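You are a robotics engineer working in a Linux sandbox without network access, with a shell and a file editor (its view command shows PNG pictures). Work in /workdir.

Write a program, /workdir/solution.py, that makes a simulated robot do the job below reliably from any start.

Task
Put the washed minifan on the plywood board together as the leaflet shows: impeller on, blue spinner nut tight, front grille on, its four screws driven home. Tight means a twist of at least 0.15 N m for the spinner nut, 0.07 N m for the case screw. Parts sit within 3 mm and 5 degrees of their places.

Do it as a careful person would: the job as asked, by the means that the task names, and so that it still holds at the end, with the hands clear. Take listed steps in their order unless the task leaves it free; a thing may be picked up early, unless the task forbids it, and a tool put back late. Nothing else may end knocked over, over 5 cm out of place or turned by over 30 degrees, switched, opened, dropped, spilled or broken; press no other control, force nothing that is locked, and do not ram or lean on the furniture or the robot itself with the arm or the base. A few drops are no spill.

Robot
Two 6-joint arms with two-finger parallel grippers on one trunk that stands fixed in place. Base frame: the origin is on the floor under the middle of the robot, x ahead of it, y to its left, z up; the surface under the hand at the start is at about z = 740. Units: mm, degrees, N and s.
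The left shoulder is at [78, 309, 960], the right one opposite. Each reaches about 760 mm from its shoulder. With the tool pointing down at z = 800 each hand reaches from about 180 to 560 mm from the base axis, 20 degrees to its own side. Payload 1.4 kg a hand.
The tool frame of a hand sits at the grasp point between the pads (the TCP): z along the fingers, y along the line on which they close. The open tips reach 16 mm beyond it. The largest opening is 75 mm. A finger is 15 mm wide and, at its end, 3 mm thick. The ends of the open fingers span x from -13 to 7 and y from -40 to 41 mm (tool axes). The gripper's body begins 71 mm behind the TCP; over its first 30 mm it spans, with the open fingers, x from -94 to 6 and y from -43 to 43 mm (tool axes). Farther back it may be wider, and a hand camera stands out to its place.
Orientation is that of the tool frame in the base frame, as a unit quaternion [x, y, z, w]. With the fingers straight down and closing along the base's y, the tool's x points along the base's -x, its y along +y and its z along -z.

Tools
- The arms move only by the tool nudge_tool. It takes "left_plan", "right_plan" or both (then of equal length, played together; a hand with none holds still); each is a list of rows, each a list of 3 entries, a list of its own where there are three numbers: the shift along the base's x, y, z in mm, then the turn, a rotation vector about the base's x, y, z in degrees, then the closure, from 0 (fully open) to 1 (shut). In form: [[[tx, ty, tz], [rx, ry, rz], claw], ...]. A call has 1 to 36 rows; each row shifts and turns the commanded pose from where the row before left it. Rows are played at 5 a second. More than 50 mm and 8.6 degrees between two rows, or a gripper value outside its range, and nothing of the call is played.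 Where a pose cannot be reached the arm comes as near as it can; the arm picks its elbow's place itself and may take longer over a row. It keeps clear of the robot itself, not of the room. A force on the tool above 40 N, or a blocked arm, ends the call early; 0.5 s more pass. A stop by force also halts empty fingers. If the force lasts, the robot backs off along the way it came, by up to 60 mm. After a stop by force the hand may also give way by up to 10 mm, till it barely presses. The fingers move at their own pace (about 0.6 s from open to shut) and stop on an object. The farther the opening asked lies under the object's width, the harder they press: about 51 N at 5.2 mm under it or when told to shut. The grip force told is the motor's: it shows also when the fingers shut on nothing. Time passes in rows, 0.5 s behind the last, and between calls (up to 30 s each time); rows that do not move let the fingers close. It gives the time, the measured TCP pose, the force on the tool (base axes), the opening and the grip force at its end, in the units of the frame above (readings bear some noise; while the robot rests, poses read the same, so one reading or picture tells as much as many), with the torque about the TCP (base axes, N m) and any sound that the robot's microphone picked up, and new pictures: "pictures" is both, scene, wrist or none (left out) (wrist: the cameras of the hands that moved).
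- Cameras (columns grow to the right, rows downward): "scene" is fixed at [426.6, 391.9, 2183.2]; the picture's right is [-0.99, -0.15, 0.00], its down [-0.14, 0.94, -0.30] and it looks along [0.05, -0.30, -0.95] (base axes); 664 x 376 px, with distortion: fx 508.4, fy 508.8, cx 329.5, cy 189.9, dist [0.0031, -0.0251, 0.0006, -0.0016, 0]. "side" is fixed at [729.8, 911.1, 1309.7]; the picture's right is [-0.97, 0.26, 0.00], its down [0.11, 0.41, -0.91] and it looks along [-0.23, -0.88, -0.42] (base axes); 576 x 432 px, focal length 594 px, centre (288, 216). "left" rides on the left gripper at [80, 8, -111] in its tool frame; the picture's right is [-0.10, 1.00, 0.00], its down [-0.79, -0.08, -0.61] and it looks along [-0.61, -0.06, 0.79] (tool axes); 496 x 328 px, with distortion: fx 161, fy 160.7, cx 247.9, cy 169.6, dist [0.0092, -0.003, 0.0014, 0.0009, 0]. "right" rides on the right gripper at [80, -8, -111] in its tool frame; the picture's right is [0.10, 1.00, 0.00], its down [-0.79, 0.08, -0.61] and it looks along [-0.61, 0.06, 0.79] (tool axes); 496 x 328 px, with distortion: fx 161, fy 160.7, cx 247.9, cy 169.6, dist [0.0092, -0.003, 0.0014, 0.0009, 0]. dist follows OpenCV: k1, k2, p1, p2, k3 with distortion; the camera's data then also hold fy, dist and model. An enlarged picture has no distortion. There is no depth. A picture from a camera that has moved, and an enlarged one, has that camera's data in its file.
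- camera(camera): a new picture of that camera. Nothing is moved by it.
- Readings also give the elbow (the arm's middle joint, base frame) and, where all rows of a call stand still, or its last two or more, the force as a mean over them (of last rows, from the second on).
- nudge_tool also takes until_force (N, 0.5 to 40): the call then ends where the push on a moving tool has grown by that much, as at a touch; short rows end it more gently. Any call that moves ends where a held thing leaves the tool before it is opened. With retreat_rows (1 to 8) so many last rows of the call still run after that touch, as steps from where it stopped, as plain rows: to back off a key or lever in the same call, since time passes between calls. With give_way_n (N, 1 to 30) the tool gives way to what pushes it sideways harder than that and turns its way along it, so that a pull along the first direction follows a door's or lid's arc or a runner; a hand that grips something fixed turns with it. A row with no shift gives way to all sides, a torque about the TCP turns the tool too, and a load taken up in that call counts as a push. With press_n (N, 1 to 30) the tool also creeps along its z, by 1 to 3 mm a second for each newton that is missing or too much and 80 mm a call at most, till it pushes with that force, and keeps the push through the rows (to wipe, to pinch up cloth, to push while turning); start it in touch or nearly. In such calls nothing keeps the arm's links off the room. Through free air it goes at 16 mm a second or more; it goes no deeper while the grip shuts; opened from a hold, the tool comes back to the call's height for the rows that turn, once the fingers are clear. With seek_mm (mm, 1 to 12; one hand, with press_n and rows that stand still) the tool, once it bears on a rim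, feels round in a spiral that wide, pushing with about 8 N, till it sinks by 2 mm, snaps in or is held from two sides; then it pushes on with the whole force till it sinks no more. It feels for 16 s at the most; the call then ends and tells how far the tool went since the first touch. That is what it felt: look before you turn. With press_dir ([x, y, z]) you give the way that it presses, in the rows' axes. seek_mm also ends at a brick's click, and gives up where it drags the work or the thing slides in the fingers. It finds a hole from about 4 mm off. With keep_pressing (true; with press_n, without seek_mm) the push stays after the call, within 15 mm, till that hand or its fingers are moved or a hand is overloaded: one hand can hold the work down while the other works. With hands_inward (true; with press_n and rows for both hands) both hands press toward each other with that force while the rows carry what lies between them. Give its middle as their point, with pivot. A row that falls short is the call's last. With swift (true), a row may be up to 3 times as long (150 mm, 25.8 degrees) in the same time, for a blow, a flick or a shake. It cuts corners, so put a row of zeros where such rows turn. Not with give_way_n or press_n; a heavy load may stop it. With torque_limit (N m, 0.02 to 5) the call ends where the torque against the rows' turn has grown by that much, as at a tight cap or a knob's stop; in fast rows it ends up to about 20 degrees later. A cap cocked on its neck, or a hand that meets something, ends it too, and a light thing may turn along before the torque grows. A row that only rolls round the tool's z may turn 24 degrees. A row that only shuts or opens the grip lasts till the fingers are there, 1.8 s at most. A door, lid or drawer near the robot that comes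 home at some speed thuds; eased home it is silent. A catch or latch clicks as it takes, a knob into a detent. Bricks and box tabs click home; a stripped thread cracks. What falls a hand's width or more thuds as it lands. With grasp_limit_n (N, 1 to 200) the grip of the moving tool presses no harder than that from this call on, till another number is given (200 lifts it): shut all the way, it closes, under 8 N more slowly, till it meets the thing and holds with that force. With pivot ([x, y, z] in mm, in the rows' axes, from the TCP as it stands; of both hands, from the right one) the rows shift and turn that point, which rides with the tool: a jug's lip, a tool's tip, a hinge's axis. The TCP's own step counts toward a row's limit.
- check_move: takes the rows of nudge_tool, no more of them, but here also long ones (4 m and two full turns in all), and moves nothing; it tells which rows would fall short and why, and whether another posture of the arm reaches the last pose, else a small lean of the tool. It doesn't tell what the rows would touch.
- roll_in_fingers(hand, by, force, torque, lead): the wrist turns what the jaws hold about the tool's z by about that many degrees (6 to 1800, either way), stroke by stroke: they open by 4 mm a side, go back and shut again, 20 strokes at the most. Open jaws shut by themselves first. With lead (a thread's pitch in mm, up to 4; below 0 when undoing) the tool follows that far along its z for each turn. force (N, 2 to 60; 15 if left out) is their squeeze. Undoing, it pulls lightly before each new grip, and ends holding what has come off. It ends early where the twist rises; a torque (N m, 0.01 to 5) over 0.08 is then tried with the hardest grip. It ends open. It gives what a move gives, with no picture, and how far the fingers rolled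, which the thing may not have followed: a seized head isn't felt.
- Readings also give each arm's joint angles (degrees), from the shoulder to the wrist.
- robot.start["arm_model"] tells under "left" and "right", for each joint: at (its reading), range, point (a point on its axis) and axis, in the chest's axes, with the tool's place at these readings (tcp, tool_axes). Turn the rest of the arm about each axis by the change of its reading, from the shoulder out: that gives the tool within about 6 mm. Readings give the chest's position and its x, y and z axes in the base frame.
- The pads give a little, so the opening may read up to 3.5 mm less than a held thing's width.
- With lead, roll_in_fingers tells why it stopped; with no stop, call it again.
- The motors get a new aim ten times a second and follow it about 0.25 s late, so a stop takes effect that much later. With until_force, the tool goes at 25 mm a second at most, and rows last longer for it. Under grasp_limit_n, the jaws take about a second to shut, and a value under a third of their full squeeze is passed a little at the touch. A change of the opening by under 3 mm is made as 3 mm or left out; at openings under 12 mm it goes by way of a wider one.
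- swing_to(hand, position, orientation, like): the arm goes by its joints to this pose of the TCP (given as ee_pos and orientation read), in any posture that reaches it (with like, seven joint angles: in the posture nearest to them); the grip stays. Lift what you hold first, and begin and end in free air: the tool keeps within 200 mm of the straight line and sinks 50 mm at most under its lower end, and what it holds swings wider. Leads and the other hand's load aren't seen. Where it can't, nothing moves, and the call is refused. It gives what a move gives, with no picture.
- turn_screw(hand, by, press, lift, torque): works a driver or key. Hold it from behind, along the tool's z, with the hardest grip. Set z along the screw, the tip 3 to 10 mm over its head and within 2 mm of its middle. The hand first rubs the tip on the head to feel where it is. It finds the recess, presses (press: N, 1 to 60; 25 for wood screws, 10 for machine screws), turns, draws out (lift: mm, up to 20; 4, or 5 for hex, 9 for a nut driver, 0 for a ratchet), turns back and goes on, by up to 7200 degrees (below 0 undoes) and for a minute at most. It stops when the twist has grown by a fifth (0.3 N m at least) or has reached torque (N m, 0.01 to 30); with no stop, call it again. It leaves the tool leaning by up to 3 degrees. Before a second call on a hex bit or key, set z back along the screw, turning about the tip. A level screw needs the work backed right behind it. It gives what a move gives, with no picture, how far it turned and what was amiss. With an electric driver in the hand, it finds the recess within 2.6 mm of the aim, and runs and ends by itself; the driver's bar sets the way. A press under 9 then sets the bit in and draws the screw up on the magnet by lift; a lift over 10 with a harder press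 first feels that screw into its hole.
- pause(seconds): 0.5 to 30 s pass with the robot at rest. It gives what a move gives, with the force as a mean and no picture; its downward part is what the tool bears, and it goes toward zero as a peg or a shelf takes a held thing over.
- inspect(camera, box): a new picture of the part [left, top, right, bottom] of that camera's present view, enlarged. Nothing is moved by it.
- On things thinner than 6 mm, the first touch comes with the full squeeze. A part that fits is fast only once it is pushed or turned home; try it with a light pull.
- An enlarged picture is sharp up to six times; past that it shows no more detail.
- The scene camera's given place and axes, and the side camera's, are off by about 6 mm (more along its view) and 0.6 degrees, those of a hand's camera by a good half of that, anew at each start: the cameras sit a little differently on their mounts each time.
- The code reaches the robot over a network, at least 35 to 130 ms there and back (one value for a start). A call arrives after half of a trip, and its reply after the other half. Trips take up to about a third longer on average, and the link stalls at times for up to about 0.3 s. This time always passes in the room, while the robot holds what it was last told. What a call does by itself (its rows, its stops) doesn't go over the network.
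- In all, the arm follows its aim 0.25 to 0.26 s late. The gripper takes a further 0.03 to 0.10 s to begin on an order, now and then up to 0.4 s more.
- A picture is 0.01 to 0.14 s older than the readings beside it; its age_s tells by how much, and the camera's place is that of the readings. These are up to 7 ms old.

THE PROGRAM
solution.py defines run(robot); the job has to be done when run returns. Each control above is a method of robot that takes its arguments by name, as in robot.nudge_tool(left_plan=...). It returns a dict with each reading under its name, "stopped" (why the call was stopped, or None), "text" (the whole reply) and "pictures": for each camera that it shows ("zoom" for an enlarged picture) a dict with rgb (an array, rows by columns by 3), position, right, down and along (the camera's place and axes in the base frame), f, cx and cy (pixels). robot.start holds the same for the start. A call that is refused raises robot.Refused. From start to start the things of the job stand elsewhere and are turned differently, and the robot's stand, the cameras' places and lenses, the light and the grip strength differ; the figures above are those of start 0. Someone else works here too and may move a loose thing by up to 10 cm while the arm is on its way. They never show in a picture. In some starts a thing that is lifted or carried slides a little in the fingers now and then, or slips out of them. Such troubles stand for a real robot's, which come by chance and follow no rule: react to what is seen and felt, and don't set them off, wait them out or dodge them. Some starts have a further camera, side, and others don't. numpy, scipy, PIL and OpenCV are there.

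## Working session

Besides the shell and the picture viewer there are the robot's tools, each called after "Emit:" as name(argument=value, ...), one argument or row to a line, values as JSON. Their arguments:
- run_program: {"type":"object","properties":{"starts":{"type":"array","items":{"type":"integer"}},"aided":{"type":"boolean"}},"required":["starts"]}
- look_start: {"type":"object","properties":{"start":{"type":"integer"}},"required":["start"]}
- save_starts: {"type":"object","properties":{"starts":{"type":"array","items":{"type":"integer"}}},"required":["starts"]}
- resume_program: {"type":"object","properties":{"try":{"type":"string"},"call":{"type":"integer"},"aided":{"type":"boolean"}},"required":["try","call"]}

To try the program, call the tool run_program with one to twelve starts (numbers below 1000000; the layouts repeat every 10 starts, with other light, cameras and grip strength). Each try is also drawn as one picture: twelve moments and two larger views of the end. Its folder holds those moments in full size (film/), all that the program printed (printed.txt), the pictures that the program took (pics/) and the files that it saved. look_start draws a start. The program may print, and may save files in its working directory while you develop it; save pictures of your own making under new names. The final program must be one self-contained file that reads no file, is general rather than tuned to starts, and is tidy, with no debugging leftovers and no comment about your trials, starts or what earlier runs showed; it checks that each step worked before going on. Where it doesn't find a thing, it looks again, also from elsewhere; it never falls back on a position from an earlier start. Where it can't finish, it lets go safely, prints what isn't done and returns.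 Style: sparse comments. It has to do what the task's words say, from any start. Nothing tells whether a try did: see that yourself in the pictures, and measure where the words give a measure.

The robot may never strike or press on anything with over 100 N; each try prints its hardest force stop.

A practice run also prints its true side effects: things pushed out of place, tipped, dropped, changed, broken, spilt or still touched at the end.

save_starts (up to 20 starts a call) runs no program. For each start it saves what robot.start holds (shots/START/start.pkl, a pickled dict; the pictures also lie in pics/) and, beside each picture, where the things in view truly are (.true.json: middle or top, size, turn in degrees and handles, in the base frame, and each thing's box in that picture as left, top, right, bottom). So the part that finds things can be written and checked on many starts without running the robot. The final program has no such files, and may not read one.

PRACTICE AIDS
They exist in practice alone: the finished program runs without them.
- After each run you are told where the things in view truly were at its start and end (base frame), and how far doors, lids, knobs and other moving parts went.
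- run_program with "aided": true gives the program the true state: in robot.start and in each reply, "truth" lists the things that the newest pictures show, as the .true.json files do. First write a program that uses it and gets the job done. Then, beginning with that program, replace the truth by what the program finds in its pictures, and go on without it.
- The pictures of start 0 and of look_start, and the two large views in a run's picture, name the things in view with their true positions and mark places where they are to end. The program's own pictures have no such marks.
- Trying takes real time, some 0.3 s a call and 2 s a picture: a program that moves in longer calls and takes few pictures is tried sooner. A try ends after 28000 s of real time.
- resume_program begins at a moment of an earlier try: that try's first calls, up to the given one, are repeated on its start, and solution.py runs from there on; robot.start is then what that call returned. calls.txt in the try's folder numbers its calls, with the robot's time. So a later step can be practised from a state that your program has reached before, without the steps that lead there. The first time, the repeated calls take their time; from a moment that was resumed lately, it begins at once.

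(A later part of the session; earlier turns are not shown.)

```bash
cd /workdir; cat src/b_vision.py src/c_parts.py | head -500; df -h /workdir | tail -1; du -sh runs
```

```text
# ---------------------------------------------------------------- pictures

TONES = {
    "light": lambda r, g, b: r + g + b + 40,
    "dark": lambda r, g, b: -(r + g + b + 40),
    "yellow": lambda r, g, b: np.maximum(np.minimum(r, g) - b, 0) + 15,
    "blue": lambda r, g, b: np.maximum(b - r + 20, 0) + 25,
    "orange": lambda r, g, b: np.maximum(r - 1.2 * g, 0) + 15,
    "white": lambda r, g, b: 100 * (b + 10) / (r + 10),
    "steel": lambda r, g, b: np.maximum(100 * (b + 10) / (r + 10), 40),
}


def blurred(image, sigma):
    return cv2.GaussianBlur(image, (0, 0), sigma)


class Shot:
    """An undistorted picture with its camera's pose."""

    def __init__(self, picture, camera=None):
        self.rgb = np.asarray(picture["rgb"], np.float32)
        self.f, self.centre = picture["f"], np.array([picture["cx"], picture["cy"]])
        if camera is None:
            axes = np.column_stack([picture[k] for k in ("right", "down", "along")])
            camera = pose(picture["position"], Rotation.from_matrix(axes).as_matrix())
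        self.camera = camera
        self.free = np.ones(self.rgb.shape[:2], np.uint8)
        self.cache = {}

    def coarse(self):
        rgb, (cx, cy) = cv2.resize(self.rgb, None, fx=1 / 3, fy=1 / 3, interpolation=cv2.INTER_AREA), (self.centre - 1) / 3
        shot = Shot(dict(rgb=rgb, f=self.f / 3, cx=cx, cy=cy), self.camera)
        shot.free = cv2.resize(self.free, shot.free.shape[::-1])
        return shot

    def local(self, points):
        return (points - self.camera[:3, 3]) @ self.camera[:3, :3]

    def pixel(self, points):
        q = self.local(points)
        return self.centre + self.f * q[..., :2] / np.maximum(q[..., 2:], 1)

    def ray(self, pixel):
        d = (np.asarray(pixel, float) - self.centre) / self.f
        return np.concatenate([d, np.ones_like(d[..., :1])], -1) @ self.camera[:3, :3].T

    def on_plane(self, pixel, frame, z):
        """Where the pixel's ray meets the height z of frame, in that frame."""
        eye, d = at(inv(frame), self.camera[:3, 3]), self.ray(pixel) @ frame[:3, :3]
        return eye + d * (z - eye[2]) / d[..., 2:]

    def covered(self, points):
        hull = cv2.convexHull(np.clip(self.pixel(points), -3000, 3000).astype(np.int32))
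        return cv2.fillConvexPoly(np.zeros_like(self.free), hull, 1)

    def hide(self, points):
        self.free &= ~self.covered(points)

    def hide_gripper(self, T, gap):
        for hull in gripper_hulls(gap):
            self.hide(at(T, hull))

    def sees(self, pixel):
        u, v = np.round(pixel[..., 0]).astype(int), np.round(pixel[..., 1]).astype(int)
        h, w = self.free.shape
        return (u > 2) & (u < w - 3) & (v > 2) & (v < h - 3) & (self.free[v.clip(0, h - 1), u.clip(0, w - 1)] > 0)

    def tone(self, name, blur=0.7):
        """A grey picture in which one kind of surface stands out."""
        if (name, blur) not in self.cache:
            self.cache[name, blur] = blurred(TONES[name](*np.moveaxis(self.rgb, 2, 0)), blur)
        return self.cache[name, blur]

    def excess(self, image):
        """By how much each pixel exceeds what is usual round it."""
        free = self.free[::8, ::8] > 0
        coarse = np.where(free, image[::8, ::8], np.median(image[::8, ::8][free]) if free.any() else 0)
        return image - cv2.resize(median_filter(coarse, 13), image.shape[::-1])

    def steel(self):
        """From 0 to 1, how much each pixel looks like bright steel: greyer and more finely marked than its ground."""
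        r, g, b = np.moveaxis(self.rgb + 10, 2, 0)
        light, tint = np.log(r + g + b), np.log(np.maximum(blurred(b, 1) / blurred(r, 1), 0.33))
        marked = blurred(abs(blurred(light, 0.7) - blurred(light, 1.6)), 1.2)
        signs = np.maximum(self.excess(tint), 0) / 0.2 + self.excess(marked) / 0.045
        return np.tanh(np.maximum(signs, 0) ** 2) * self.free


class Ground:
    """A shot redrawn from straight above, at one height of a frame, 2 mm to a cell."""

    def __init__(self, shot, frame, z, half_x, half_y):
        x, y = np.meshgrid(np.arange(-half_x, half_x, 2.0), np.arange(-half_y, half_y, 2.0))
        self.points = np.dstack([x, y, np.full_like(x, z)])
        pixel = shot.pixel(at(frame, self.points))
        self.seen = shot.sees(pixel)
        self.r, self.g, self.b = np.moveaxis(sample(shot.rgb, pixel), 2, 0) + 1

    def yellow(self):
        return self.seen & (self.b < 0.45 * self.g) & (self.g > 0.72 * self.r) & (self.g > 50)

    def pale(self):
        """Less coloured than the wood round it."""
        tint = self.b / self.r
        wood = self.seen & (tint > 0.35) & (abs(self.points[..., :2]) < BOARD_SIZE / 2).all(2)
        return self.seen & (tint > 1.17 * np.percentile(tint[wood if wood.any() else self.seen], 45))

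    def white(self):
        return self.pale() & (self.b < 1.25 * self.r) & (self.b > 0.8 * np.median(self.b[self.seen]))

    def black(self):
        return self.pale() & (self.r < 0.6 * np.median(self.r[self.seen]))

    def blue(self):
        return self.seen & (self.b > 1.6 * self.r) & (self.b > 1.1 * self.g)

    def blobs(self, mask, area, bridge):
        """The middle and the heading of each patch of about this area, the likeliest first."""
        mask = cv2.morphologyEx(mask.astype(np.uint8), cv2.MORPH_OPEN, np.ones((2, 2), np.uint8))
        mask = cv2.morphologyEx(mask, cv2.MORPH_CLOSE, np.ones((bridge // 2 | 1,) * 2, np.uint8))
        _, labels, stats, _ = cv2.connectedComponentsWithStats(mask)
        misfit = abs(np.log(4 * stats[:, 4] / area))
        for k in (k for k in np.argsort(misfit) if k and misfit[k] < 1.2):
            points = self.points[labels == k]
            yield points.mean(0), heading(np.linalg.eigh(np.cov(points[:, :2].T))[1][:, 1])

    def peaks(self, mask, radius, count):
        """The places round which the mask is densest, each with the share of the disc that it fills."""
        disc = cv2.getStructuringElement(cv2.MORPH_ELLIPSE, (int(radius) | 1,) * 2).astype(np.float32)
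        share = cv2.filter2D(mask.astype(np.float32), -1, disc / disc.sum(), borderType=cv2.BORDER_CONSTANT)
        for _ in range(count):
            best = np.unravel_index(share.argmax(), share.shape)
            yield self.points[best], float(share[best])
            share[np.linalg.norm(self.points - self.points[best], axis=2) < 1.4 * radius] = 0


def sample(image, pixel):
    pixel = np.asarray(pixel, np.float32)
    flat = pixel.reshape(-1, pixel.shape[-2], 2)
    out = cv2.remap(image, flat[..., 0], flat[..., 1], cv2.INTER_LINEAR, borderMode=cv2.BORDER_REPLICATE)
    return out.reshape(pixel.shape[:-1] + image.shape[2:])


class Outline:
    """Points on a thing's edges. At each, its tone falls toward the direction out."""

    def __init__(self, eye):
        self.eye, self.parts = eye, []

    def add(self, points, along, out, tone, signed=True, weight=1.0, keep=None):
        shown = slice(None) if keep is None else keep(points)
        points, along, out = (np.broadcast_to(a, points.shape)[shown] for a in (points, along, out))
        n = len(points)
        self.parts.append((points, along, out, np.full(n, tone, "U8"), np.full(n, signed), np.full(n, weight)))

    def ring(self, centre, radius, n, tone, side=0, hole=False, slope=0.0, **how):
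        """side: 1 for the half that faces the eye, -1 for the other half."""
        a = (np.arange(n) + 0.5) * 2 * np.pi / n
        out = np.c_[np.cos(a), np.sin(a), 0 * a]
        points = np.asarray(centre, float) + radius * out
        shown = side * np.einsum("ij,ij->i", self.eye - points, out + slope * Z) >= 0
        self.add(points[shown], np.cross(Z, out[shown]), out[shown] * (-1 if hole else 1), tone, **how)

    def line(self, a, b, n, out, tone, **how):
        self.add(np.linspace(a, b, n), unit(np.subtract(b, a)), np.asarray(out, float), tone, **how)

    def flanks(self, centre, radius, z0, z1, n, tone, upper=None, **how):
        """The two side lines of an upright cylinder, or of a cone with another upper radius."""
        centre = np.array([centre[0], centre[1], 0.0])
        toward = (self.eye - centre) * (1, 1, 0)
        if norm(toward) > 1.2 * radius:
            for sign in (1, -1):
                out = rot(Z * sign * np.degrees(np.arccos(radius / norm(toward)))) @ unit(toward)
                self.line(centre + radius * out + z0 * Z, centre + (upper or radius) * out + z1 * Z, n, out, tone, **how)

    def band(self, z, radius, n, tone, out, **how):
        """The line between two colours round an upright cylinder, as far as it faces the eye."""
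        a = np.radians(heading(self.eye) + np.linspace(-55, 55, n // 2))
        radial = np.c_[np.cos(a), np.sin(a), 0 * a]
        self.add(radius * radial + z * Z, np.cross(Z, radial), out, tone, **how)


def in_sight(eye, points, centre, radius, z0, z1, inner=0.0):
    """Whether the lines from the eye to the points pass clear of an upright cylinder or tube."""
    heights = np.linspace(z0, z1, 6)[:, None]
    t = (heights - points[:, 2]) / (eye[2] - points[:, 2])
    r = np.linalg.norm(points[:, :2] + t[..., None] * (eye - points)[:, :2] - centre[:2], axis=2)
    return ~((t > 1e-4) & (r < radius) & (r >= inner)).any(0)


class Edges:
    """An outline as one shot shows it with the thing at a given pose."""

    def __init__(self, shot, model, T, margin=0):
        outline = Outline(at(inv(T), shot.camera[:3, 3]))
        model(outline)
        points, along, out, tone, signed, weight = (np.concatenate(a) for a in zip(*outline.parts))
        pixel = shot.pixel(at(T, points))
        tangent = shot.pixel(at(T, points + 0.1 * along)) - pixel + 1e-9
        normal = unit(tangent[:, ::-1] * (1, -1))
        normal *= np.sign(((shot.pixel(at(T, points + 0.1 * out)) - pixel) * normal).sum(1) + 1e-12)[:, None]
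        size = np.array(shot.free.shape[::-1])
        shown = (abs(pixel - size / 2) < size / 2 + margin).all(1) if margin else shot.sees(pixel)
        self.points, self.pixel, self.normal = points[shown], pixel[shown], normal[shown]
        self.tone, self.signed, self.weight = tone[shown], signed[shown], weight[shown]

    def fall(self, shot, pixel, span, blur):
        """How much the tone falls across each edge at pixel[edge, candidate]: as it is, and as a share of it."""
        inside, outside = np.ones((2,) + pixel.shape[:2], np.float32)
        for name in set(self.tone):
            k = self.tone == name
            image, step = shot.tone(name, blur), self.normal[k, None] * span
            inside[k], outside[k] = sample(image, pixel[k] - step), sample(image, pixel[k] + step)
        fall = np.where(self.signed[:, None], inside - outside, abs(inside - outside)) * shot.sees(pixel)
        return fall, 2 * fall / abs(inside + outside)

    def nearest(self, shot, reach):
        """The offset of the best edge along each normal, whether there is one, and its contrast."""
        s = np.arange(-reach - 1, reach + 1.01, 0.5)
        g, contrast = self.fall(shot, self.pixel[:, None] + self.normal[:, None] * s[:, None], 1.0, 0.7)
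        peak = (g[:, 1:-1] >= g[:, :-2]) & (g[:, 1:-1] > g[:, 2:]) & (contrast[:, 1:-1] > 0.03)
        merit = peak * np.tanh(contrast[:, 1:-1] / 0.25) * np.exp(-(s[1:-1] / reach) ** 2)
        k, i = merit.argmax(1) + 1, np.arange(len(g))
        a, b, c = g[i, k - 1], g[i, k], g[i, k + 1]
        return s[k] + 0.25 * (a - c) / np.minimum(a - 2 * b + c, -1e-6), merit.max(1) > 0, contrast[i, k]


class Fit:
    """The pose of an outline in a shot, from a guess and its covariance. score is the share of edges found."""

    def __init__(self, shot, model, guess, doubt, tries=4):
        self.shot, self.model, self.guess, self.doubt = shot, model, guess, doubt
        self.pose, self.score, self.merit, self.count = guess, 0.0, -np.inf, 0
        self.information = np.zeros((6, 6))
        for start in self.starts(tries):
            self.refine(start)

    def starts(self, tries):
        """Draws poses from the covariance and slides each over the picture."""
        shot, found = self.shot, []
        first = Edges(shot, self.model, self.guess, 40)
        if len(first.points) < 8:
            return []
        middle = first.points.mean(0)
        slope = slopes(lambda x: shot.pixel(at(stepped(self.guess, x), middle)), 6)
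        scatter = slope @ self.doubt @ slope.T + 0.5 * np.eye(2)
        gain = self.doubt @ slope.T @ np.linalg.inv(scatter)
        reach = 3 * np.sqrt(scatter.diagonal().max())
        blur = float(np.clip(np.ceil(reach / 20), 1, 3))
        line = np.arange(-min(reach // blur, 45), min(reach // blur, 45) + 1) * blur
        grid = np.stack(np.meshgrid(line, line), -1).reshape(-1, 2)
        far = (grid @ np.linalg.inv(scatter) * grid).sum(1)
        grid, far = grid[far < 10], far[far < 10]
        draws = np.random.default_rng(0).multivariate_normal(np.zeros(6), self.doubt, tries)
        draws[0] = 0
        for x in draws - draws @ slope.T @ gain.T:
            edges = Edges(shot, self.model, stepped(self.guess, x), 40)
            if len(edges.points) < 8:
                continue
            contrast = edges.fall(shot, edges.pixel[:, None] + grid, blur, blur)[1]
            merit = edges.weight @ np.tanh(contrast / 0.25) * np.exp(-far / 40)
            for _ in range(2):
                best = merit.argmax()
                found.append((merit[best], stepped(self.guess, x + gain @ grid[best])))
                merit[np.linalg.norm(grid - grid[best], axis=1) < 3 * blur] = -1e9
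        return [self.guess] + [T for _, T in sorted(found, key=lambda item: -item[0])[:2 + tries // 3]]

    def refine(self, T):
        shot, prior = self.shot, np.linalg.inv(self.doubt)
        for reach in (7, 6, 4.5, 3.5, 2.5, 2, 1.5):
            edges = Edges(shot, self.model, T)
            if len(edges.points) < 8:
                return
            away, found, contrast = edges.nearest(shot, reach)
            slope = slopes(lambda x: (shot.pixel(at(stepped(T, x), edges.points)) * edges.normal).sum(1), 6)
            x, noise = np.zeros(6), max(reach / 4, 0.5)
            before, link = offset(self.guess, T), slopes(lambda x: offset(self.guess, stepped(T, x)), 6)
            for _ in range(4):
                w = found * edges.weight / (1 + ((away - slope @ x) / noise) ** 2) / noise ** 2 / 3
                information = slope.T @ (w[:, None] * slope)
                x = np.linalg.solve(information + link.T @ prior @ link, slope.T @ (w * away) - link.T @ prior @ before)
            T = stepped(T, x)
        close = found * np.exp(-((away - slope @ x) / 1.2) ** 2) * edges.weight
        merit = close @ np.tanh(abs(contrast) / 0.15) - 0.5 * before @ prior @ before
        if merit > self.merit:
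            self.pose, self.merit, self.information = T, merit, information
            self.score, self.count = close.sum() / edges.weight.sum(), len(close)


# ---------------------------------------------------------------- the parts
# Each part's frame has z up and its origin on the axis.

HOLES = 76.1 * np.array([[-1, 1, 0], [1, 1, 0], [1, -1, 0], [-1, -1, 0]])
HOLDERS = np.array([[174, -126, -70], [220, -126, -70], [174, -76, -70], [220, -76, -70.0]])
TABLE, BOARD, RIM_HEIGHT, EAR_TOP = 740.0, 14.0, 87.0, 6.0
BOARD_SIZE = np.array([740, 330])
SCREW, STANDING, MID_SCREW = 18.5, 11.6, 9.5 * Z
# What stands on the board, as upright cylinders: a point of the axis, radius, bottom, top.
SOLIDS = [*((top, 9, -17, 0) for top in HOLDERS), *((hole, *size) for size in ((26, -2, EAR_TOP), (16, -87, -2)) for hole in HOLES),
          *((0 * Z, *size) for size in ((23, 15, 33), (95, 10, 15), (99, 0, 11), (92, -9, 0), (86, -60, -9), (74, -87, -60)))]
FIXTURE = [point + cylinder(*size) for point, *size in SOLIDS]
PEGS = FIXTURE[:len(HOLDERS)]


def posts(o):
    """The board's posts and the bosses in them, in the cage's frame."""
    clear = lambda p: in_sight(o.eye, p, 0 * Z, 100, -60, 12)
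    for hole in HOLES:
        o.flanks(hole, 16, -30, -80, 8, "dark", keep=clear)
        o.ring(hole - 85 * Z, 16, 16, "dark", side=1, keep=clear, weight=0.5)


def cage(o):
    """Origin at the height of the rim's top."""
    off_bosses = lambda p: np.linalg.norm(p[:, None, :2] - HOLES[:, :2], axis=2).min(1) > 18
    outside = lambda p: (np.hypot(p[:, 0], p[:, 1]) > 99) & in_sight(o.eye, p, 0 * Z, 93, -60, 0)
    o.ring((0, 0, 0), 80, 90, "yellow", side=1, hole=True)
    o.ring((0, 0, 0), 80, 90, "light", side=-1, hole=True)
    o.ring((0, 0, 0), 92, 100, "yellow", side=-1, keep=off_bosses)
    o.ring((0, 0, 0), 92, 100, "light", side=1, keep=off_bosses)
    o.ring((0, 0, -8), 91, 60, "yellow", side=1, keep=off_bosses, weight=0.5)
    o.ring((0, 0, -8), 80, 50, "yellow", side=-1, hole=True, weight=0.5)
    for hole in HOLES:
        o.ring(hole - 0.6 * Z, 2.2, 8, "light", hole=True)
        o.ring(hole - 1.5 * Z, 12, 20, "yellow", side=-1, keep=outside)
        o.ring(hole - 1.5 * Z, 12, 20, "light", side=1, keep=outside, weight=0.5)
        o.flanks(hole, 12, -4, -14, 3, "yellow", keep=outside)
    posts(o)


def holders(o):
    """The pegs in which the screws stand, in the cage's frame."""
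    for top in HOLDERS:
        o.flanks(top, 9, top[2] - 2, top[2] - 14, 6, "dark")
        o.ring(top - 17 * Z, 9, 20, "dark", side=1)
        o.ring(top, 9, 20, "dark", side=-1, keep=lambda p: in_sight(o.eye, p, top, 5.5, top[2] + 5, top[2] + 12))


def grille(o):
    """Origin where the cage has its own once the grille is on."""
    clear = lambda p: in_sight(o.eye, p, 0 * Z, 98, 3, 14) & (np.hypot(p[:, 0], p[:, 1]) > 101)
    past_knob = lambda p: in_sight(o.eye, p, 0 * Z, 23, 16, 33)
    o.ring((0, 0, 15), 79.8, 90, "yellow", hole=True, keep=past_knob)
    o.ring((0, 0, 15), 94, 90, "yellow", keep=past_knob, signed=False, weight=0.5)
    o.ring((0, 0, 10), 99, 90, "yellow", side=1, slope=1, keep=past_knob, signed=False, weight=0.5)
    o.ring((0, 0, 32.3), 17, 24, "yellow", hole=True)
    o.ring((0, 0, 32.3), 4.7, 10, "blue")
    for hole in HOLES:
        o.ring(hole + 5 * Z, 2.9, 10, "light", hole=True, side=-1, keep=clear)
        o.ring(hole + 3 * Z, 26, 36, "yellow", side=-1, keep=clear, weight=2)
        o.ring(hole - 2 * Z, 26, 36, "yellow", side=1, keep=clear, weight=2)


def ear(o):
    """One of the grille's ears, with the origin moved under its hole and x pointing outward."""
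    axis = -norm(HOLES[0]) * X
    clear = lambda p: in_sight(o.eye, p, axis, 97, 3, 15) & (np.linalg.norm((p - axis)[:, :2], axis=1) > 101)
    o.ring(5 * Z, 2.9, 24, "light", hole=True, side=-1, keep=clear, weight=2)
    o.ring(6 * Z, 3.9, 24, "light", hole=True, side=1, keep=clear)
    o.ring(6 * Z, 23, 72, "yellow", side=-1, slope=1, keep=clear, signed=False)
    o.ring(3 * Z, 26, 72, "yellow", side=1, slope=1, keep=clear, signed=False)
    o.ring(-2 * Z, 26, 72, "yellow", side=1, keep=clear, signed=False)
    o.ring(axis + 15 * Z, 79.8, 200, "yellow", hole=True, weight=0.5)


def impeller(o):
    """Origin under the hub."""
    o.ring((0, 0, 30), 4.3, 24, "light", hole=True, weight=2)
    o.ring((0, 0, 28.5), 16.2, 40, "light", side=1, signed=False)
    o.ring((0, 0, 28.5), 16.2, 40, "light", side=-1, signed=False, weight=0.5)
    o.flanks(0 * Z, 16.2, 17, 27, 8, "light", signed=False, weight=0.5)


def nut(o):
    """Origin under the nut."""
    o.ring((0, 0, 19), 12, 36, "blue", side=-1, slope=-2)
    o.ring((0, 0, 19), 12, 36, "light", side=1, signed=False, weight=0.3)
    o.flanks(0 * Z, 13.8, 3, 13, 10, "blue")
    o.ring((0, 0, 2.2), 13.8, 36, "blue", side=1)


def head(o):
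    """A screw has its origin in its tip."""
    o.ring(SCREW * Z, 2.85, 24, "light", hole=True)
    o.ring(SCREW * Z, 3.65, 24, "light", side=1)
    o.ring((SCREW - 1) * Z, 4.4, 24, "white", side=-1, weight=0.5)


def head_on_ear(o):
    head(o)
    o.ring((SCREW - 1) * Z, 4.45, 32, "white")


def shank(o):
    past_head = lambda p: in_sight(o.eye, p, 0 * Z, 4.8, SCREW - 5, SCREW)
    o.flanks(0 * Z, 2.5, 1.5, SCREW - 7, 14, "steel", keep=past_head)
    o.band(1, 2.5, 24, "steel", -Z, keep=past_head)
    o.ring(SCREW * Z, 2.85, 24, "light", hole=True, weight=0.5)


def screw_in_holder(o):
    top = SCREW - STANDING
    head(o)
    o.flanks(0 * Z, 2.5, top + 1, top + 4, 4, "white")
    o.flanks(0 * Z, 9, top - 2.4, top - 14.4, 10, "dark")
    o.ring((top - 17) * Z, 9, 24, "dark", side=1)
    o.ring(top * Z, 9, 24, "dark", side=-1, keep=lambda p: in_sight(o.eye, p, 0 * Z, 5.5, SCREW - 6, SCREW + 1))


class Silhouette:
    """The best of some poses of a screw, each slid level by up to reach onto a short patch of steel. score is the overlap."""

    def __init__(self, shot, poses, reach):
        self.shot, self.steel, self.free = shot, shot.steel(), shot.free.astype(np.float32)
        middle, pixels = at(poses[0], MID_SCREW), np.dstack(np.indices(shot.free.shape)[::-1])
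        self.scale = scale = min(shot.f / max(shot.local(middle)[2], 30), 6)
        _, labels, stats, _ = cv2.connectedComponentsWithStats((blurred(self.steel, scale) > 0.35).astype(np.uint8))
        short = np.hypot(stats[:, 2], stats[:, 3]) < 50 * scale
        inside = (abs(pixels - pixels[-1, -1] / 2) < pixels[-1, -1] / 2 - 12 * scale).all(2)
        self.near = short[labels] & inside & (np.linalg.norm(pixels - shot.pixel(middle), axis=2) < reach * scale)
        self.score, self.pose = max(map(self.slide, poses), key=lambda found: found[0]) if self.near.any() else (0, poses[0])

    def slide(self, T):
        shot, middle, n = self.shot, at(T, MID_SCREW), int(16 * self.scale)
        inner, outer = np.zeros((2, 2 * n + 1, 2 * n + 1), np.float32)
        for mask, more in ((inner, 0.3), (outer, 3)):
            for solid in (cylinder(2.5 + more, 0.3 - more, SCREW - 1), cylinder(4.5 + more, SCREW - 4.6 - more, SCREW - 0.4 + more)):
                corners = np.round(shot.pixel(at(T, solid)) - shot.pixel(middle) + n)
                cv2.fillConvexPoly(mask, cv2.convexHull(corners.astype(np.int32)), 1)
        under = lambda image, mask: cv2.filter2D(image, -1, mask, borderType=cv2.BORDER_CONSTANT) + 1e-3
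        ring = outer - inner
        beside = under(self.steel, ring) * ring.sum() / np.maximum(under(self.free, ring), 1)
        overlap = under(self.steel, inner) / (np.maximum(under(self.free, inner), 0.8 * inner.sum()) + beside + 1)
        _, score, _, pixel = cv2.minMaxLoc(overlap * self.near)
        return score, pose(shot.on_plane(pixel, np.eye(4), middle[2]) - middle) @ T


def driver_tip(o):
    """Origin in the tip, z toward the handle."""
    off_handle = lambda p: in_sight(o.eye, p, 0 * Z, 14, 103, 190)
    o.flanks(0 * Z, 2.9, 4, 13, 8, "dark", upper=3)
    o.band(14, 3, 8, "dark", Z)
    o.flanks(0 * Z, 3, 16, 98, 20, "light", signed=False, weight=0.5, keep=off_handle)
    o.flanks(0 * Z, 13.2, 106, 123, 8, "orange")
    o.band(126.2, 13, 24, "orange", Z)


def screwdriver(o):
    driver_tip(o)
    o.flanks(0 * Z, 13.8, 129, 148, 8, "dark", upper=16.6)
    o.flanks(0 * Z, 16.9, 152, 186, 8, "dark")
    o.flanks(0 * Z, 16.6, 191, 196, 4, "orange", upper=15.6)
    o.band(189.5, 16, 24, "orange", -Z)


# A finger's edges as the hand's camera sees them: x, distance from the pad's plane, z (tool axes).
FINGER_BACK = np.array([[6, 3.15, 13], [6, 6, -3], [6, 7.4, -11], [6, 11.7, -22], [6, 18.75, -38]])
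FINGER_FACE = np.array([[-4.6, -0.1, 15], [-18.2, 0.2, 2], [-26.7, 0.7, -8], [-38, 1.5, -20], [-53.8, 3, -34]])
FINGERTIP = np.linspace([[6, 0, 15.5], [6, 3, 15.5], [-4.6, 0, 15]], [[6, 0, -11], [6, 7.4, -11], [-29, 0.7, -11]], 10)


def open_fingers(o):
    for sign in (1, -1):
        place = lambda p: (np.asarray(p) + (0, 37.5, 0)) * (1, sign, 1)
        for edge, out in ((FINGER_BACK, sign * Y), (FINGER_FACE, -sign * Y)):
            for a, b in zip(edge, edge[1:]):
                o.line(place(a + 0.1 * (b - a)), place(b + 0.1 * (a - b)), 8, out, "dark")
        o.line(place((3, -0.1, 15)), place((-3.7, -0.1, 15)), 6, -sign * Y, "dark")
        o.line(place((6, 1.1, 15.5)), place((6, 1.9, 15.5)), 4, Z, "dark")


def finger_room(poses, gap):
    """How far the fingertips stay from what stands on the board, at these poses in its frame. Below 0, how deep they cut in."""
    skin = np.linspace(FINGERTIP, np.roll(FINGERTIP, 1, 1), 6).reshape(-1, 3) + gap / 2 * Y
    points = np.vstack([at(T, skin * (1, sign, 1)) for T in poses for sign in (1, -1)])
    outside = lambda p, radius, bottom, top: np.max([np.hypot(p[0], p[1]) - radius, p[2] - top, bottom - p[2]], 0).min()
    return min(outside((points - point).T, *size) for point, *size in SOLIDS)


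def gripper_hulls(gap):
    """Convex pieces that cover the gripper, in tool axes."""
    tip = [[8, -1, 17], [8, 4, 17], [-6, -1, 17], [8, 9, -11], [8, -1, -11], [-31, -0.5, -11]]
    root = [[8, 9, -11], [8, -1, -11], [-31, -0.5, -11], [8, 30, -58], [8, 30, -72], [8, -1, -72], [-80, 2, -58], [-68, 34, -46]]
    body = [[x, sign * y, z] for x in (-96, 14) for sign in (1, -1) for y, z in ((50, -66), (62, -110))]
    return [(np.array(piece) + (0, gap / 2, 0)) * (1, sign, 1) for piece in (tip, root) for sign in (1, -1)] + [np.array(body)]
/dev/vda        252G   19G   63G  23% /
17G	runs
```

Emit:
run_program(
  starts=[131,132,133,134,135,136,137,138,139,140,141,142],
  aided=false,
)

```text
start 131: the program ran to its end; ended at 1954 s after 1396 calls; force stops 0; side effects: none; picture: runs/053_start131/film.png
truly, at the start (base frame, mm): fan impeller middle [491.0, -222.0, 769.0], turned -138.0 degrees; front grille middle [784.0, 140.0, 773.0], turned -138.0 degrees; spinner nut middle [580.0, 155.0, 763.0], turned 47.0 degrees; case screw middle [384.0, -117.0, 773.0], turned -138.0 degrees; case screw middle [350.0, -79.0, 773.0], turned -138.0 degrees; cross screwdriver middle [355.0, -242.0, 769.0], turned -48.0 degrees; motor cage middle [603.0, -33.0, 797.0], turned -138.0 degrees; perfume box middle [146.0, -462.0, 758.0], turned -141.0 degrees; fan board middle [598.0, -26.0, 780.0], turned -138.0 degrees
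truly, at the end (base frame, mm): fan impeller middle [589.0, -24.0, 815.0], turned 168.0 degrees; front grille middle [589.0, -24.0, 853.0], turned -138.0 degrees; spinner nut middle [589.0, -24.0, 839.0], turned 63.0 degrees; case screw middle [583.0, -131.0, 842.0], turned 169.0 degrees; case screw middle [481.0, -18.0, 842.0], turned 139.0 degrees; hair oil box middle [203.0, -526.0, 757.0], turned -136.0 degrees; serum box middle [260.0, -589.0, 755.0], turned -135.0 degrees; perfume box middle [146.0, -462.0, 758.0], turned -141.0 degrees; cross screwdriver middle [348.0, -243.0, 769.0], turned -47.0 degrees; mascara box middle [316.0, -652.0, 751.0], turned -133.0 degrees; night cream box middle [113.0, -605.0, 760.0], turned -131.0 degrees; powder box middle [170.0, -669.0, 751.0], turned -144.0 degrees; lipstick box middle [227.0, -732.0, 752.0], turned -142.0 degrees
Done: board in reach.
Done: impeller on.
Done: spinner nut tight.
Done: grille on.
Done: screws in.
Done: screws driven home.
Done: left hand empty.
Done: left hand clear.
Done: right hand empty.
Done: board back.
Done: screwdriver back.
Done: right hand clear.

start 132: the program ran to its end; ended at 2222 s after 1558 calls; force stops 0; side effects: none; picture: runs/053_start132/film.png
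truly, at the start (base frame, mm): fan impeller middle [661.0, -109.0, 769.0], turned -76.0 degrees; front grille middle [480.0, 321.0, 773.0], turned -76.0 degrees; spinner nut middle [377.0, 149.0, 763.0], turned -9.0 degrees; case screw middle [507.0, -110.0, 773.0], turned -76.0 degrees; case screw middle [458.0, -122.0, 773.0], turned -76.0 degrees; case screw middle [517.0, -154.0, 773.0], turned -76.0 degrees; case screw middle [469.0, -166.0, 773.0], turned -76.0 degrees; motor cage middle [547.0, 80.0, 797.0], turned -76.0 degrees; fan board middle [539.0, 78.0, 780.0], turned -76.0 degrees
truly, at the end (base frame, mm): fan impeller middle [548.0, 85.0, 815.0], turned -51.0 degrees; front grille middle [548.0, 85.0, 853.0], turned -77.0 degrees; spinner nut middle [548.0, 85.0, 839.0], turned 16.0 degrees; case screw middle [605.0, 176.0, 842.0], turned -119.0 degrees; case screw middle [457.0, 142.0, 842.0], turned -108.0 degrees; case screw middle [639.0, 28.0, 842.0], turned -132.0 degrees; case screw middle [491.0, -6.0, 842.0], turned -131.0 degrees; cross screwdriver middle [623.0, -228.0, 769.0], turned 14.0 degrees
Done: board in reach.
Done: impeller on.
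Done: spinner nut tight.
Done: grille on.
Done: screws in.
Done: screws driven home.
Done: left hand empty.
Done: left hand clear.
Done: right hand empty.
Done: board back.
Done: screwdriver back.
Done: right hand clear.

start 133: the program ran to its end; ended at 2270 s after 1674 calls; force stops 0; side effects: none; picture: runs/053_start133/film.png
truly, at the start (base frame, mm): fan impeller middle [656.0, -107.0, 769.0], turned -95.0 degrees; front grille middle [625.0, 358.0, 773.0], turned -95.0 degrees; spinner nut middle [477.0, 247.0, 763.0], turned -95.0 degrees; perfume box middle [566.0, -517.0, 758.0], turned -98.0 degrees; soap box middle [555.0, -636.0, 754.0], turned -91.0 degrees; motor cage middle [610.0, 109.0, 797.0], turned -95.0 degrees; fan board middle [601.0, 110.0, 780.0], turned -95.0 degrees; cross screwdriver middle [570.0, -214.0, 769.0], turned -5.0 degrees
truly, at the end (base frame, mm): fan impeller middle [604.0, 113.0, 815.0], turned -64.0 degrees; front grille middle [604.0, 112.0, 853.0], turned -95.0 degrees; spinner nut middle [603.0, 112.0, 839.0], turned -67.0 degrees; case screw middle [521.0, 43.0, 842.0], turned -136.0 degrees; perfume box middle [566.0, -517.0, 758.0], turned -98.0 degrees; soap box middle [555.0, -636.0, 754.0], turned -91.0 degrees; cross screwdriver middle [576.0, -208.0, 769.0], turned -4.0 degrees; hair oil box middle [651.0, -525.0, 757.0], turned -93.0 degrees
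Done: board in reach.
Done: impeller on.
Done: spinner nut tight.
Done: grille on.
Done: screws in.
Done: screws driven home.
Done: left hand empty.
Done: left hand clear.
Done: right hand empty.
Done: board back.
Done: screwdriver back.
Done: right hand clear.

start 134: the program ran to its end; ended at 2246 s after 1658 calls; force stops 0; side effects: none; picture: runs/053_start134/film.png
truly, at the start (base frame, mm): fan impeller middle [525.0, -180.0, 769.0], turned -135.0 degrees; front grille middle [796.0, 199.0, 773.0], turned -135.0 degrees; spinner nut middle [618.0, 223.0, 763.0], turned -77.0 degrees; case screw middle [376.0, -46.0, 773.0], turned -135.0 degrees; hair oil box middle [255.0, -501.0, 757.0], turned -133.0 degrees; perfume box middle [195.0, -441.0, 758.0], turned -138.0 degrees; serum box middle [316.0, -560.0, 755.0], turned -132.0 degrees; night cream box middle [171.0, -586.0, 760.0], turned -128.0 degrees; soap box middle [111.0, -526.0, 754.0], turned -131.0 degrees; powder box middle [231.0, -646.0, 751.0], turned -141.0 degrees; mascara box middle [376.0, -620.0, 751.0], turned -130.0 degrees; lipstick box middle [291.0, -706.0, 752.0], turned -139.0 degrees; cross screwdriver middle [390.0, -209.0, 769.0], turned -45.0 degrees; brown carton left wall middle [69.0, -724.0, 749.0], turned to 2.0 degrees (shut 90.0, open 0.0); brown carton left bottom flap middle [5.0, -660.0, 749.0], turned to 0.0 degrees (shut 90.0, open 0.0); brown carton left top flap middle [133.0, -787.0, 749.0], turned to 0.0 degrees (shut 90.0, open 0.0)
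truly, at the end (base frame, mm): fan impeller middle [610.0, 20.0, 815.0], turned -112.0 degrees; front grille middle [610.0, 20.0, 853.0], turned -135.0 degrees; spinner nut middle [610.0, 20.0, 839.0], turned -66.0 degrees; case screw middle [503.0, 19.0, 842.0], turned 127.0 degrees; hair oil box middle [255.0, -501.0, 757.0], turned -133.0 degrees; serum box middle [316.0, -560.0, 755.0], turned -132.0 degrees; perfume box middle [195.0, -441.0, 758.0], turned -138.0 degrees; mascara box middle [376.0, -620.0, 751.0], turned -130.0 degrees; night cream box middle [171.0, -586.0, 760.0], turned -128.0 degrees; powder box middle [231.0, -646.0, 751.0], turned -141.0 degrees; soap box middle [111.0, -526.0, 754.0], turned -131.0 degrees; cross screwdriver middle [383.0, -213.0, 769.0], turned -45.0 degrees; lipstick box middle [291.0, -706.0, 752.0], turned -139.0 degrees
truly, parts that move: brown carton left wall turns from 90 (shut) to 0 (open) degrees: 2 at the start, 2 to 2 on the way, 2 at the end; brown carton left bottom flap turns from 90 (shut) to 0 (open) degrees: 0 at the start, 0 to 0 on the way, 0 at the end; brown carton left top flap turns from 90 (shut) to 0 (open) degrees: 0 at the start, 0 to 0 on the way, 0 at the end
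Done: board in reach.
Done: impeller on.
Done: spinner nut tight.
Done: grille on.
Done: screws in.
Done: screws driven home.
Done: left hand empty.
Done: left hand clear.
Done: right hand empty.
Done: board back.
Done: screwdriver back.
Done: right hand clear.

start 135: the program ran to its end; ended at 2180 s after 1577 calls; force stops 0; side effects: none; picture: runs/053_start135/film.png
truly, at the start (base frame, mm): fan impeller middle [497.0, -250.0, 769.0], turned -139.0 degrees; front grille middle [771.0, 85.0, 773.0], turned -140.0 degrees; spinner nut middle [611.0, 130.0, 763.0], turned -139.0 degrees; case screw middle [425.0, -114.0, 773.0], turned -139.0 degrees; case screw middle [392.0, -76.0, 773.0], turned -139.0 degrees; case screw middle [391.0, -143.0, 773.0], turned -139.0 degrees; case screw middle [358.0, -105.0, 773.0], turned -139.0 degrees; cross screwdriver middle [361.0, -268.0, 769.0], turned -49.0 degrees; perfume box middle [149.0, -485.0, 758.0], turned -142.0 degrees; motor cage middle [612.0, -62.0, 797.0], turned -139.0 degrees
truly, at the end (base frame, mm): fan impeller middle [598.0, -58.0, 815.0], turned -115.0 degrees; front grille middle [599.0, -58.0, 853.0], turned -139.0 degrees; spinner nut middle [598.0, -58.0, 839.0], turned -126.0 degrees; case screw middle [705.0, -66.0, 842.0], turned 127.0 degrees; case screw middle [606.0, 49.0, 842.0], turned 141.0 degrees; case screw middle [590.0, -165.0, 842.0], turned 119.0 degrees; case screw middle [491.0, -50.0, 842.0], turned 130.0 degrees; hair oil box middle [204.0, -549.0, 757.0], turned -137.0 degrees; perfume box middle [149.0, -485.0, 758.0], turned -142.0 degrees; serum box middle [260.0, -613.0, 755.0], turned -136.0 degrees; cross screwdriver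 middle [355.0, -270.0, 769.0], turned -49.0 degrees; mascara box middle [316.0, -678.0, 751.0], turned -134.0 degrees; night cream box middle [114.0, -628.0, 760.0], turned -132.0 degrees; powder box middle [169.0, -692.0, 751.0], turned -145.0 degrees; lipstick box middle [225.0, -756.0, 752.0], turned -143.0 degrees
Done: board in reach.
Done: impeller on.
Done: spinner nut tight.
Done: grille on.
Done: screws in.
Done: screws driven home.
Done: left hand empty.
Done: left hand clear.
Done: right hand empty.
Done: board back.
Done: screwdriver back.
Done: right hand clear.

start 136: the program ran to its end; ended at 2665 s after 2057 calls; force stops 0; side effects: none; picture: runs/053_start136/film.png
truly, at the start (base frame, mm): fan impeller middle [627.0, -197.0, 769.0], turned -105.0 degrees; front grille middle [671.0, 267.0, 773.0], turned -105.0 degrees; spinner nut middle [507.0, 181.0, 763.0], turned -105.0 degrees; case screw middle [491.0, -125.0, 773.0], turned -105.0 degrees; case screw middle [442.0, -112.0, 773.0], turned -105.0 degrees; case screw middle [479.0, -168.0, 773.0], turned -105.0 degrees; case screw middle [431.0, -156.0, 773.0], turned -105.0 degrees; perfume box middle [472.0, -587.0, 758.0], turned -108.0 degrees; soap box middle [442.0, -703.0, 754.0], turned -101.0 degrees; cross screwdriver middle [525.0, -289.0, 769.0], turned -15.0 degrees; hair oil box middle [554.0, -609.0, 757.0], turned -103.0 degrees; night cream box middle [524.0, -725.0, 760.0], turned -98.0 degrees
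truly, at the end (base frame, mm): fan impeller middle [602.0, 30.0, 815.0], turned -68.0 degrees; front grille middle [602.0, 30.0, 853.0], turned -103.0 degrees; spinner nut middle [602.0, 29.0, 839.0], turned -61.0 degrees; case screw middle [511.0, -27.0, 842.0], turned -143.0 degrees; perfume box middle [472.0, -587.0, 758.0], turned -108.0 degrees; cross screwdriver middle [528.0, -288.0, 769.0], turned -14.0 degrees; hair oil box middle [554.0, -609.0, 757.0], turned -103.0 degrees; soap box middle [442.0, -703.0, 754.0], turned -101.0 degrees; night cream box middle [524.0, -725.0, 760.0], turned -98.0 degrees; serum box middle [637.0, -631.0, 755.0], turned -102.0 degrees
Done: board in reach.
Done: impeller on.
Done: spinner nut tight.
Done: grille on.
Done: screws in.
Done: screws driven home.
Done: left hand empty.
Done: left hand clear.
Done: right hand empty.
Done: board back.
Done: screwdriver back.
Done: right hand clear.

start 137: the program ran to its end; ended at 2183 s after 1602 calls; force stops 0; side effects: none; picture: runs/053_start137/film.png
truly, at the start (base frame, mm): fan impeller middle [614.0, -230.0, 769.0], turned -101.0 degrees; front grille middle [630.0, 236.0, 773.0], turned -101.0 degrees; spinner nut middle [465.0, 151.0, 763.0], turned -26.0 degrees; case screw middle [474.0, -167.0, 773.0], turned -101.0 degrees; case screw middle [425.0, -157.0, 773.0], turned -101.0 degrees; case screw middle [465.0, -211.0, 773.0], turned -101.0 degrees; case screw middle [416.0, -201.0, 773.0], turned -101.0 degrees; perfume box middle [484.0, -629.0, 758.0], turned -104.0 degrees; cross screwdriver middle [518.0, -328.0, 769.0], turned -11.0 degrees; soap box middle [461.0, -747.0, 754.0], turned -97.0 degrees; hair oil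 box middle [567.0, -646.0, 757.0], turned -99.0 degrees
truly, at the end (base frame, mm): fan impeller middle [589.0, -5.0, 815.0], turned -68.0 degrees; front grille middle [588.0, -5.0, 853.0], turned -102.0 degrees; spinner nut middle [588.0, -5.0, 839.0], turned -2.0 degrees; case screw middle [529.0, 85.0, 842.0], turned -133.0 degrees; case screw middle [499.0, -64.0, 842.0], turned -141.0 degrees; cross screwdriver middle [525.0, -321.0, 769.0], turned -12.0 degrees; perfume box middle [484.0, -629.0, 758.0], turned -104.0 degrees; hair oil box middle [567.0, -646.0, 757.0], turned -99.0 degrees; soap box middle [461.0, -747.0, 754.0], turned -97.0 degrees
Done: board in reach.
Done: impeller on.
Done: spinner nut tight.
Done: grille on.
Done: screws in.
Done: screws driven home.
Done: left hand empty.
Done: left hand clear.
Done: right hand empty.
Done: board back.
Done: screwdriver back.
Done: right hand clear.

start 138: the program ran to its end; ended at 2289 s after 1701 calls; force stops 0; side effects: none; picture: runs/053_start138/film.png
truly, at the start (base frame, mm): fan impeller middle [494.0, -202.0, 769.0], turned -137.0 degrees; front grille middle [806.0, 162.0, 773.0], turned -61.0 degrees; spinner nut middle [596.0, 181.0, 763.0], turned -137.0 degrees; case screw middle [418.0, -68.0, 773.0], turned -137.0 degrees; case screw middle [384.0, -32.0, 773.0], turned -137.0 degrees; case screw middle [385.0, -99.0, 773.0], turned -137.0 degrees; case screw middle [351.0, -62.0, 773.0], turned -137.0 degrees; cross screwdriver middle [359.0, -225.0, 769.0], turned -47.0 degrees; motor cage middle [603.0, -11.0, 797.0], turned -137.0 degrees; perfume box middle [155.0, -449.0, 758.0], turned -140.0 degrees; fan board middle [598.0, -4.0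, 780.0], turned -137.0 degrees; hair oil box middle [212.0, -511.0, 757.0], turned -135.0 degrees
truly, at the end (base frame, mm): fan impeller middle [605.0, -1.0, 815.0], turned -116.0 degrees; front grille middle [605.0, -2.0, 853.0], turned -49.0 degrees; spinner nut middle [605.0, -1.0, 839.0], turned -121.0 degrees; case screw middle [597.0, -108.0, 842.0], turned 132.0 degrees; case screw middle [497.0, 6.0, 842.0], turned 138.0 degrees; hair oil box middle [212.0, -511.0, 757.0], turned -135.0 degrees; serum box middle [270.0, -573.0, 755.0], turned -134.0 degrees; mascara box middle [328.0, -636.0, 751.0], turned -132.0 degrees; cross screwdriver middle [363.0, -215.0, 769.0], turned -49.0 degrees; night cream box middle [124.0, -593.0, 760.0], turned -130.0 degrees; powder box middle [182.0, -655.0, 751.0], turned -143.0 degrees; lipstick box middle [240.0, -717.0, 752.0], turned -141.0 degrees
Done: board in reach.
Done: impeller on.
Done: spinner nut tight.
Done: grille on.
Done: screws in.
Done: screws driven home.
Done: left hand empty.
Done: left hand clear.
Done: right hand empty.
Done: board back.
Done: screwdriver back.
Done: right hand clear.

start 139: the program ran to its end; ended at 2315 s after 1638 calls; force stops 0; side effects: none; picture: runs/053_start139/film.png
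truly, at the start (base frame, mm): fan impeller middle [668.0, -205.0, 769.0], turned -99.0 degrees; front grille middle [664.0, 261.0, 773.0], turned -99.0 degrees; spinner nut middle [510.0, 159.0, 763.0], turned -99.0 degrees; case screw middle [525.0, -147.0, 773.0], turned -99.0 degrees; case screw middle [475.0, -139.0, 773.0], turned -99.0 degrees; case screw middle [518.0, -192.0, 773.0], turned -99.0 degrees; case screw middle [468.0, -184.0, 773.0], turned -99.0 degrees; cross screwdriver middle [576.0, -307.0, 769.0], turned -9.0 degrees; motor cage middle [634.0, 13.0, 797.0], turned -99.0 degrees
truly, at the end (base frame, mm): fan impeller middle [631.0, 11.0, 815.0], turned -73.0 degrees; front grille middle [631.0, 11.0, 853.0], turned -100.0 degrees; spinner nut middle [631.0, 11.0, 839.0], turned -73.0 degrees; case screw middle [693.0, -76.0, 842.0], turned -156.0 degrees; case screw middle [543.0, -51.0, 842.0], turned -139.0 degrees; cross screwdriver middle [579.0, -310.0, 769.0], turned -10.0 degrees; perfume box middle [554.0, -609.0, 758.0], turned -102.0 degrees; soap box middle [535.0, -728.0, 754.0], turned -95.0 degrees; hair oil box middle [638.0, -622.0, 757.0], turned -97.0 degrees
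Done: board in reach.
Done: impeller on.
Done: spinner nut tight.
Done: grille on.
Done: screws in.
Done: screws driven home.
Done: left hand empty.
Done: left hand clear.
Done: right hand empty.
Done: board back.
Done: screwdriver back.
Done: right hand clear.

start 140: the program ran to its end; ended at 2215 s after 1645 calls; force stops 2, the hardest at 61 N; side effects: none; picture: runs/053_start140/film.png
truly, at the start (base frame, mm): fan impeller middle [490.0, -245.0, 769.0], turned -139.0 degrees; front grille middle [790.0, 112.0, 773.0], turned -139.0 degrees; spinner nut middle [606.0, 134.0, 763.0], turned -139.0 degrees; case screw middle [418.0, -108.0, 773.0], turned -139.0 degrees; case screw middle [386.0, -70.0, 773.0], turned -139.0 degrees; case screw middle [384.0, -138.0, 773.0], turned -139.0 degrees; case screw middle [352.0, -100.0, 773.0], turned -139.0 degrees; cross screwdriver middle [353.0, -263.0, 769.0], turned -49.0 degrees; motor cage middle [606.0, -58.0, 797.0], turned -139.0 degrees; perfume box middle [140.0, -479.0, 758.0], turned -142.0 degrees; fan board middle [600.0, -51.0, 780.0], turned -139.0 degrees; hair oil box middle [196.0, -543.0, 757.0], turned -137.0 degrees
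truly, at the end (base frame, mm): fan impeller middle [597.0, -49.0, 815.0], turned -116.0 degrees; front grille middle [598.0, -49.0, 853.0], turned -140.0 degrees; spinner nut middle [598.0, -49.0, 839.0], turned -121.0 degrees; case screw middle [589.0, -156.0, 842.0], turned 121.0 degrees; case screw middle [490.0, -40.0, 842.0], turned 133.0 degrees; hair oil box middle [196.0, -543.0, 757.0], turned -137.0 degrees; serum box middle [251.0, -608.0, 755.0], turned -136.0 degrees; perfume box middle [140.0, -479.0, 758.0], turned -142.0 degrees; cross screwdriver middle [338.0, -257.0, 769.0], turned -50.0 degrees; mascara box middle [307.0, -672.0, 751.0], turned -134.0 degrees; night cream box middle [105.0, -621.0, 760.0], turned -132.0 degrees; powder box middle [160.0, -686.0, 751.0], turned -145.0 degrees; lipstick box middle [215.0, -750.0, 752.0], turned -143.0 degrees
Done: board in reach.
Done: impeller on.
Done: spinner nut tight.
Done: grille on.
Done: screws in.
Done: screws driven home.
Done: left hand empty.
Done: left hand clear.
Done: right hand empty.
Done: board back.
Done: screwdriver back.
Done: right hand clear.

start 141: the program ran to its end; ended at 2101 s after 1555 calls; force stops 0; side effects: none; picture: runs/053_start141/film.png
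truly, at the start (base frame, mm): fan impeller middle [491.0, -222.0, 769.0], turned -138.0 degrees; front grille middle [784.0, 140.0, 773.0], turned -138.0 degrees; spinner nut middle [580.0, 155.0, 763.0], turned 47.0 degrees; case screw middle [384.0, -49.0, 773.0], turned -138.0 degrees; case screw middle [384.0, -117.0, 773.0], turned -138.0 degrees; case screw middle [350.0, -79.0, 773.0], turned -138.0 degrees; cross screwdriver middle [355.0, -242.0, 769.0], turned -48.0 degrees; motor cage middle [603.0, -33.0, 797.0], turned -138.0 degrees; perfume box middle [146.0, -462.0, 758.0], turned -141.0 degrees; fan board middle [598.0, -26.0, 780.0], turned -138.0 degrees
truly, at the end (base frame, mm): fan impeller middle [593.0, -24.0, 815.0], turned 176.0 degrees; front grille middle [592.0, -24.0, 853.0], turned -138.0 degrees; spinner nut middle [593.0, -24.0, 839.0], turned 18.0 degrees; case screw middle [599.0, 83.0, 842.0], turned 143.0 degrees; case screw middle [586.0, -131.0, 842.0], turned 158.0 degrees; case screw middle [485.0, -18.0, 842.0], turned 141.0 degrees; hair oil box middle [203.0, -526.0, 757.0], turned -136.0 degrees; serum box middle [260.0, -589.0, 755.0], turned -135.0 degrees; perfume box middle [146.0, -462.0, 758.0], turned -141.0 degrees; cross screwdriver middle [351.0, -241.0, 769.0], turned -48.0 degrees; mascara box middle [316.0, -652.0, 751.0], turned -133.0 degrees; night cream box middle [113.0, -605.0, 760.0], turned -131.0 degrees; powder box middle [170.0, -669.0, 751.0], turned -144.0 degrees; soap box middle [57.0, -542.0, 754.0], turned -134.0 degrees; lipstick box middle [227.0, -732.0, 752.0], turned -142.0 degrees
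Done: board in reach.
Done: impeller on.
Done: spinner nut tight.
Done: grille on.
Done: screws in.
Done: screws driven home.
Done: left hand empty.
Done: left hand clear.
Done: right hand empty.
Done: board back.
Done: screwdriver back.
Done: right hand clear.

start 142: the program ran to its end; ended at 2342 s after 1708 calls; force stops 0; side effects: none; picture: runs/053_start142/film.png
truly, at the start (base frame, mm): fan impeller middle [661.0, -109.0, 769.0], turned -76.0 degrees; front grille middle [480.0, 321.0, 773.0], turned -76.0 degrees; spinner nut middle [377.0, 149.0, 763.0], turned -9.0 degrees; case screw middle [507.0, -110.0, 773.0], turned -76.0 degrees; case screw middle [458.0, -122.0, 773.0], turned -76.0 degrees; case screw middle [517.0, -154.0, 773.0], turned -76.0 degrees; case screw middle [469.0, -166.0, 773.0], turned -76.0 degrees; motor cage middle [547.0, 80.0, 797.0], turned -76.0 degrees; fan board middle [539.0, 78.0, 780.0], turned -76.0 degrees
truly, at the end (base frame, mm): fan impeller middle [541.0, 78.0, 815.0], turned -36.0 degrees; front grille middle [541.0, 77.0, 853.0], turned -76.0 degrees; spinner nut middle [541.0, 78.0, 839.0], turned 31.0 degrees; case screw middle [597.0, 170.0, 842.0], turned -122.0 degrees; case screw middle [449.0, 134.0, 842.0], turned -109.0 degrees; case screw middle [633.0, 22.0, 842.0], turned -133.0 degrees; case screw middle [485.0, -14.0, 842.0], turned -126.0 degrees; cross screwdriver middle [619.0, -237.0, 769.0], turned 13.0 degrees
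Done: board in reach.
Done: impeller on.
Done: spinner nut tight.
Done: grille on.
Done: screws in.
Done: screws driven home.
Done: left hand empty.
Done: left hand clear.
Done: right hand empty.
Done: board back.
Done: screwdriver back.
Done: right hand clear.
```

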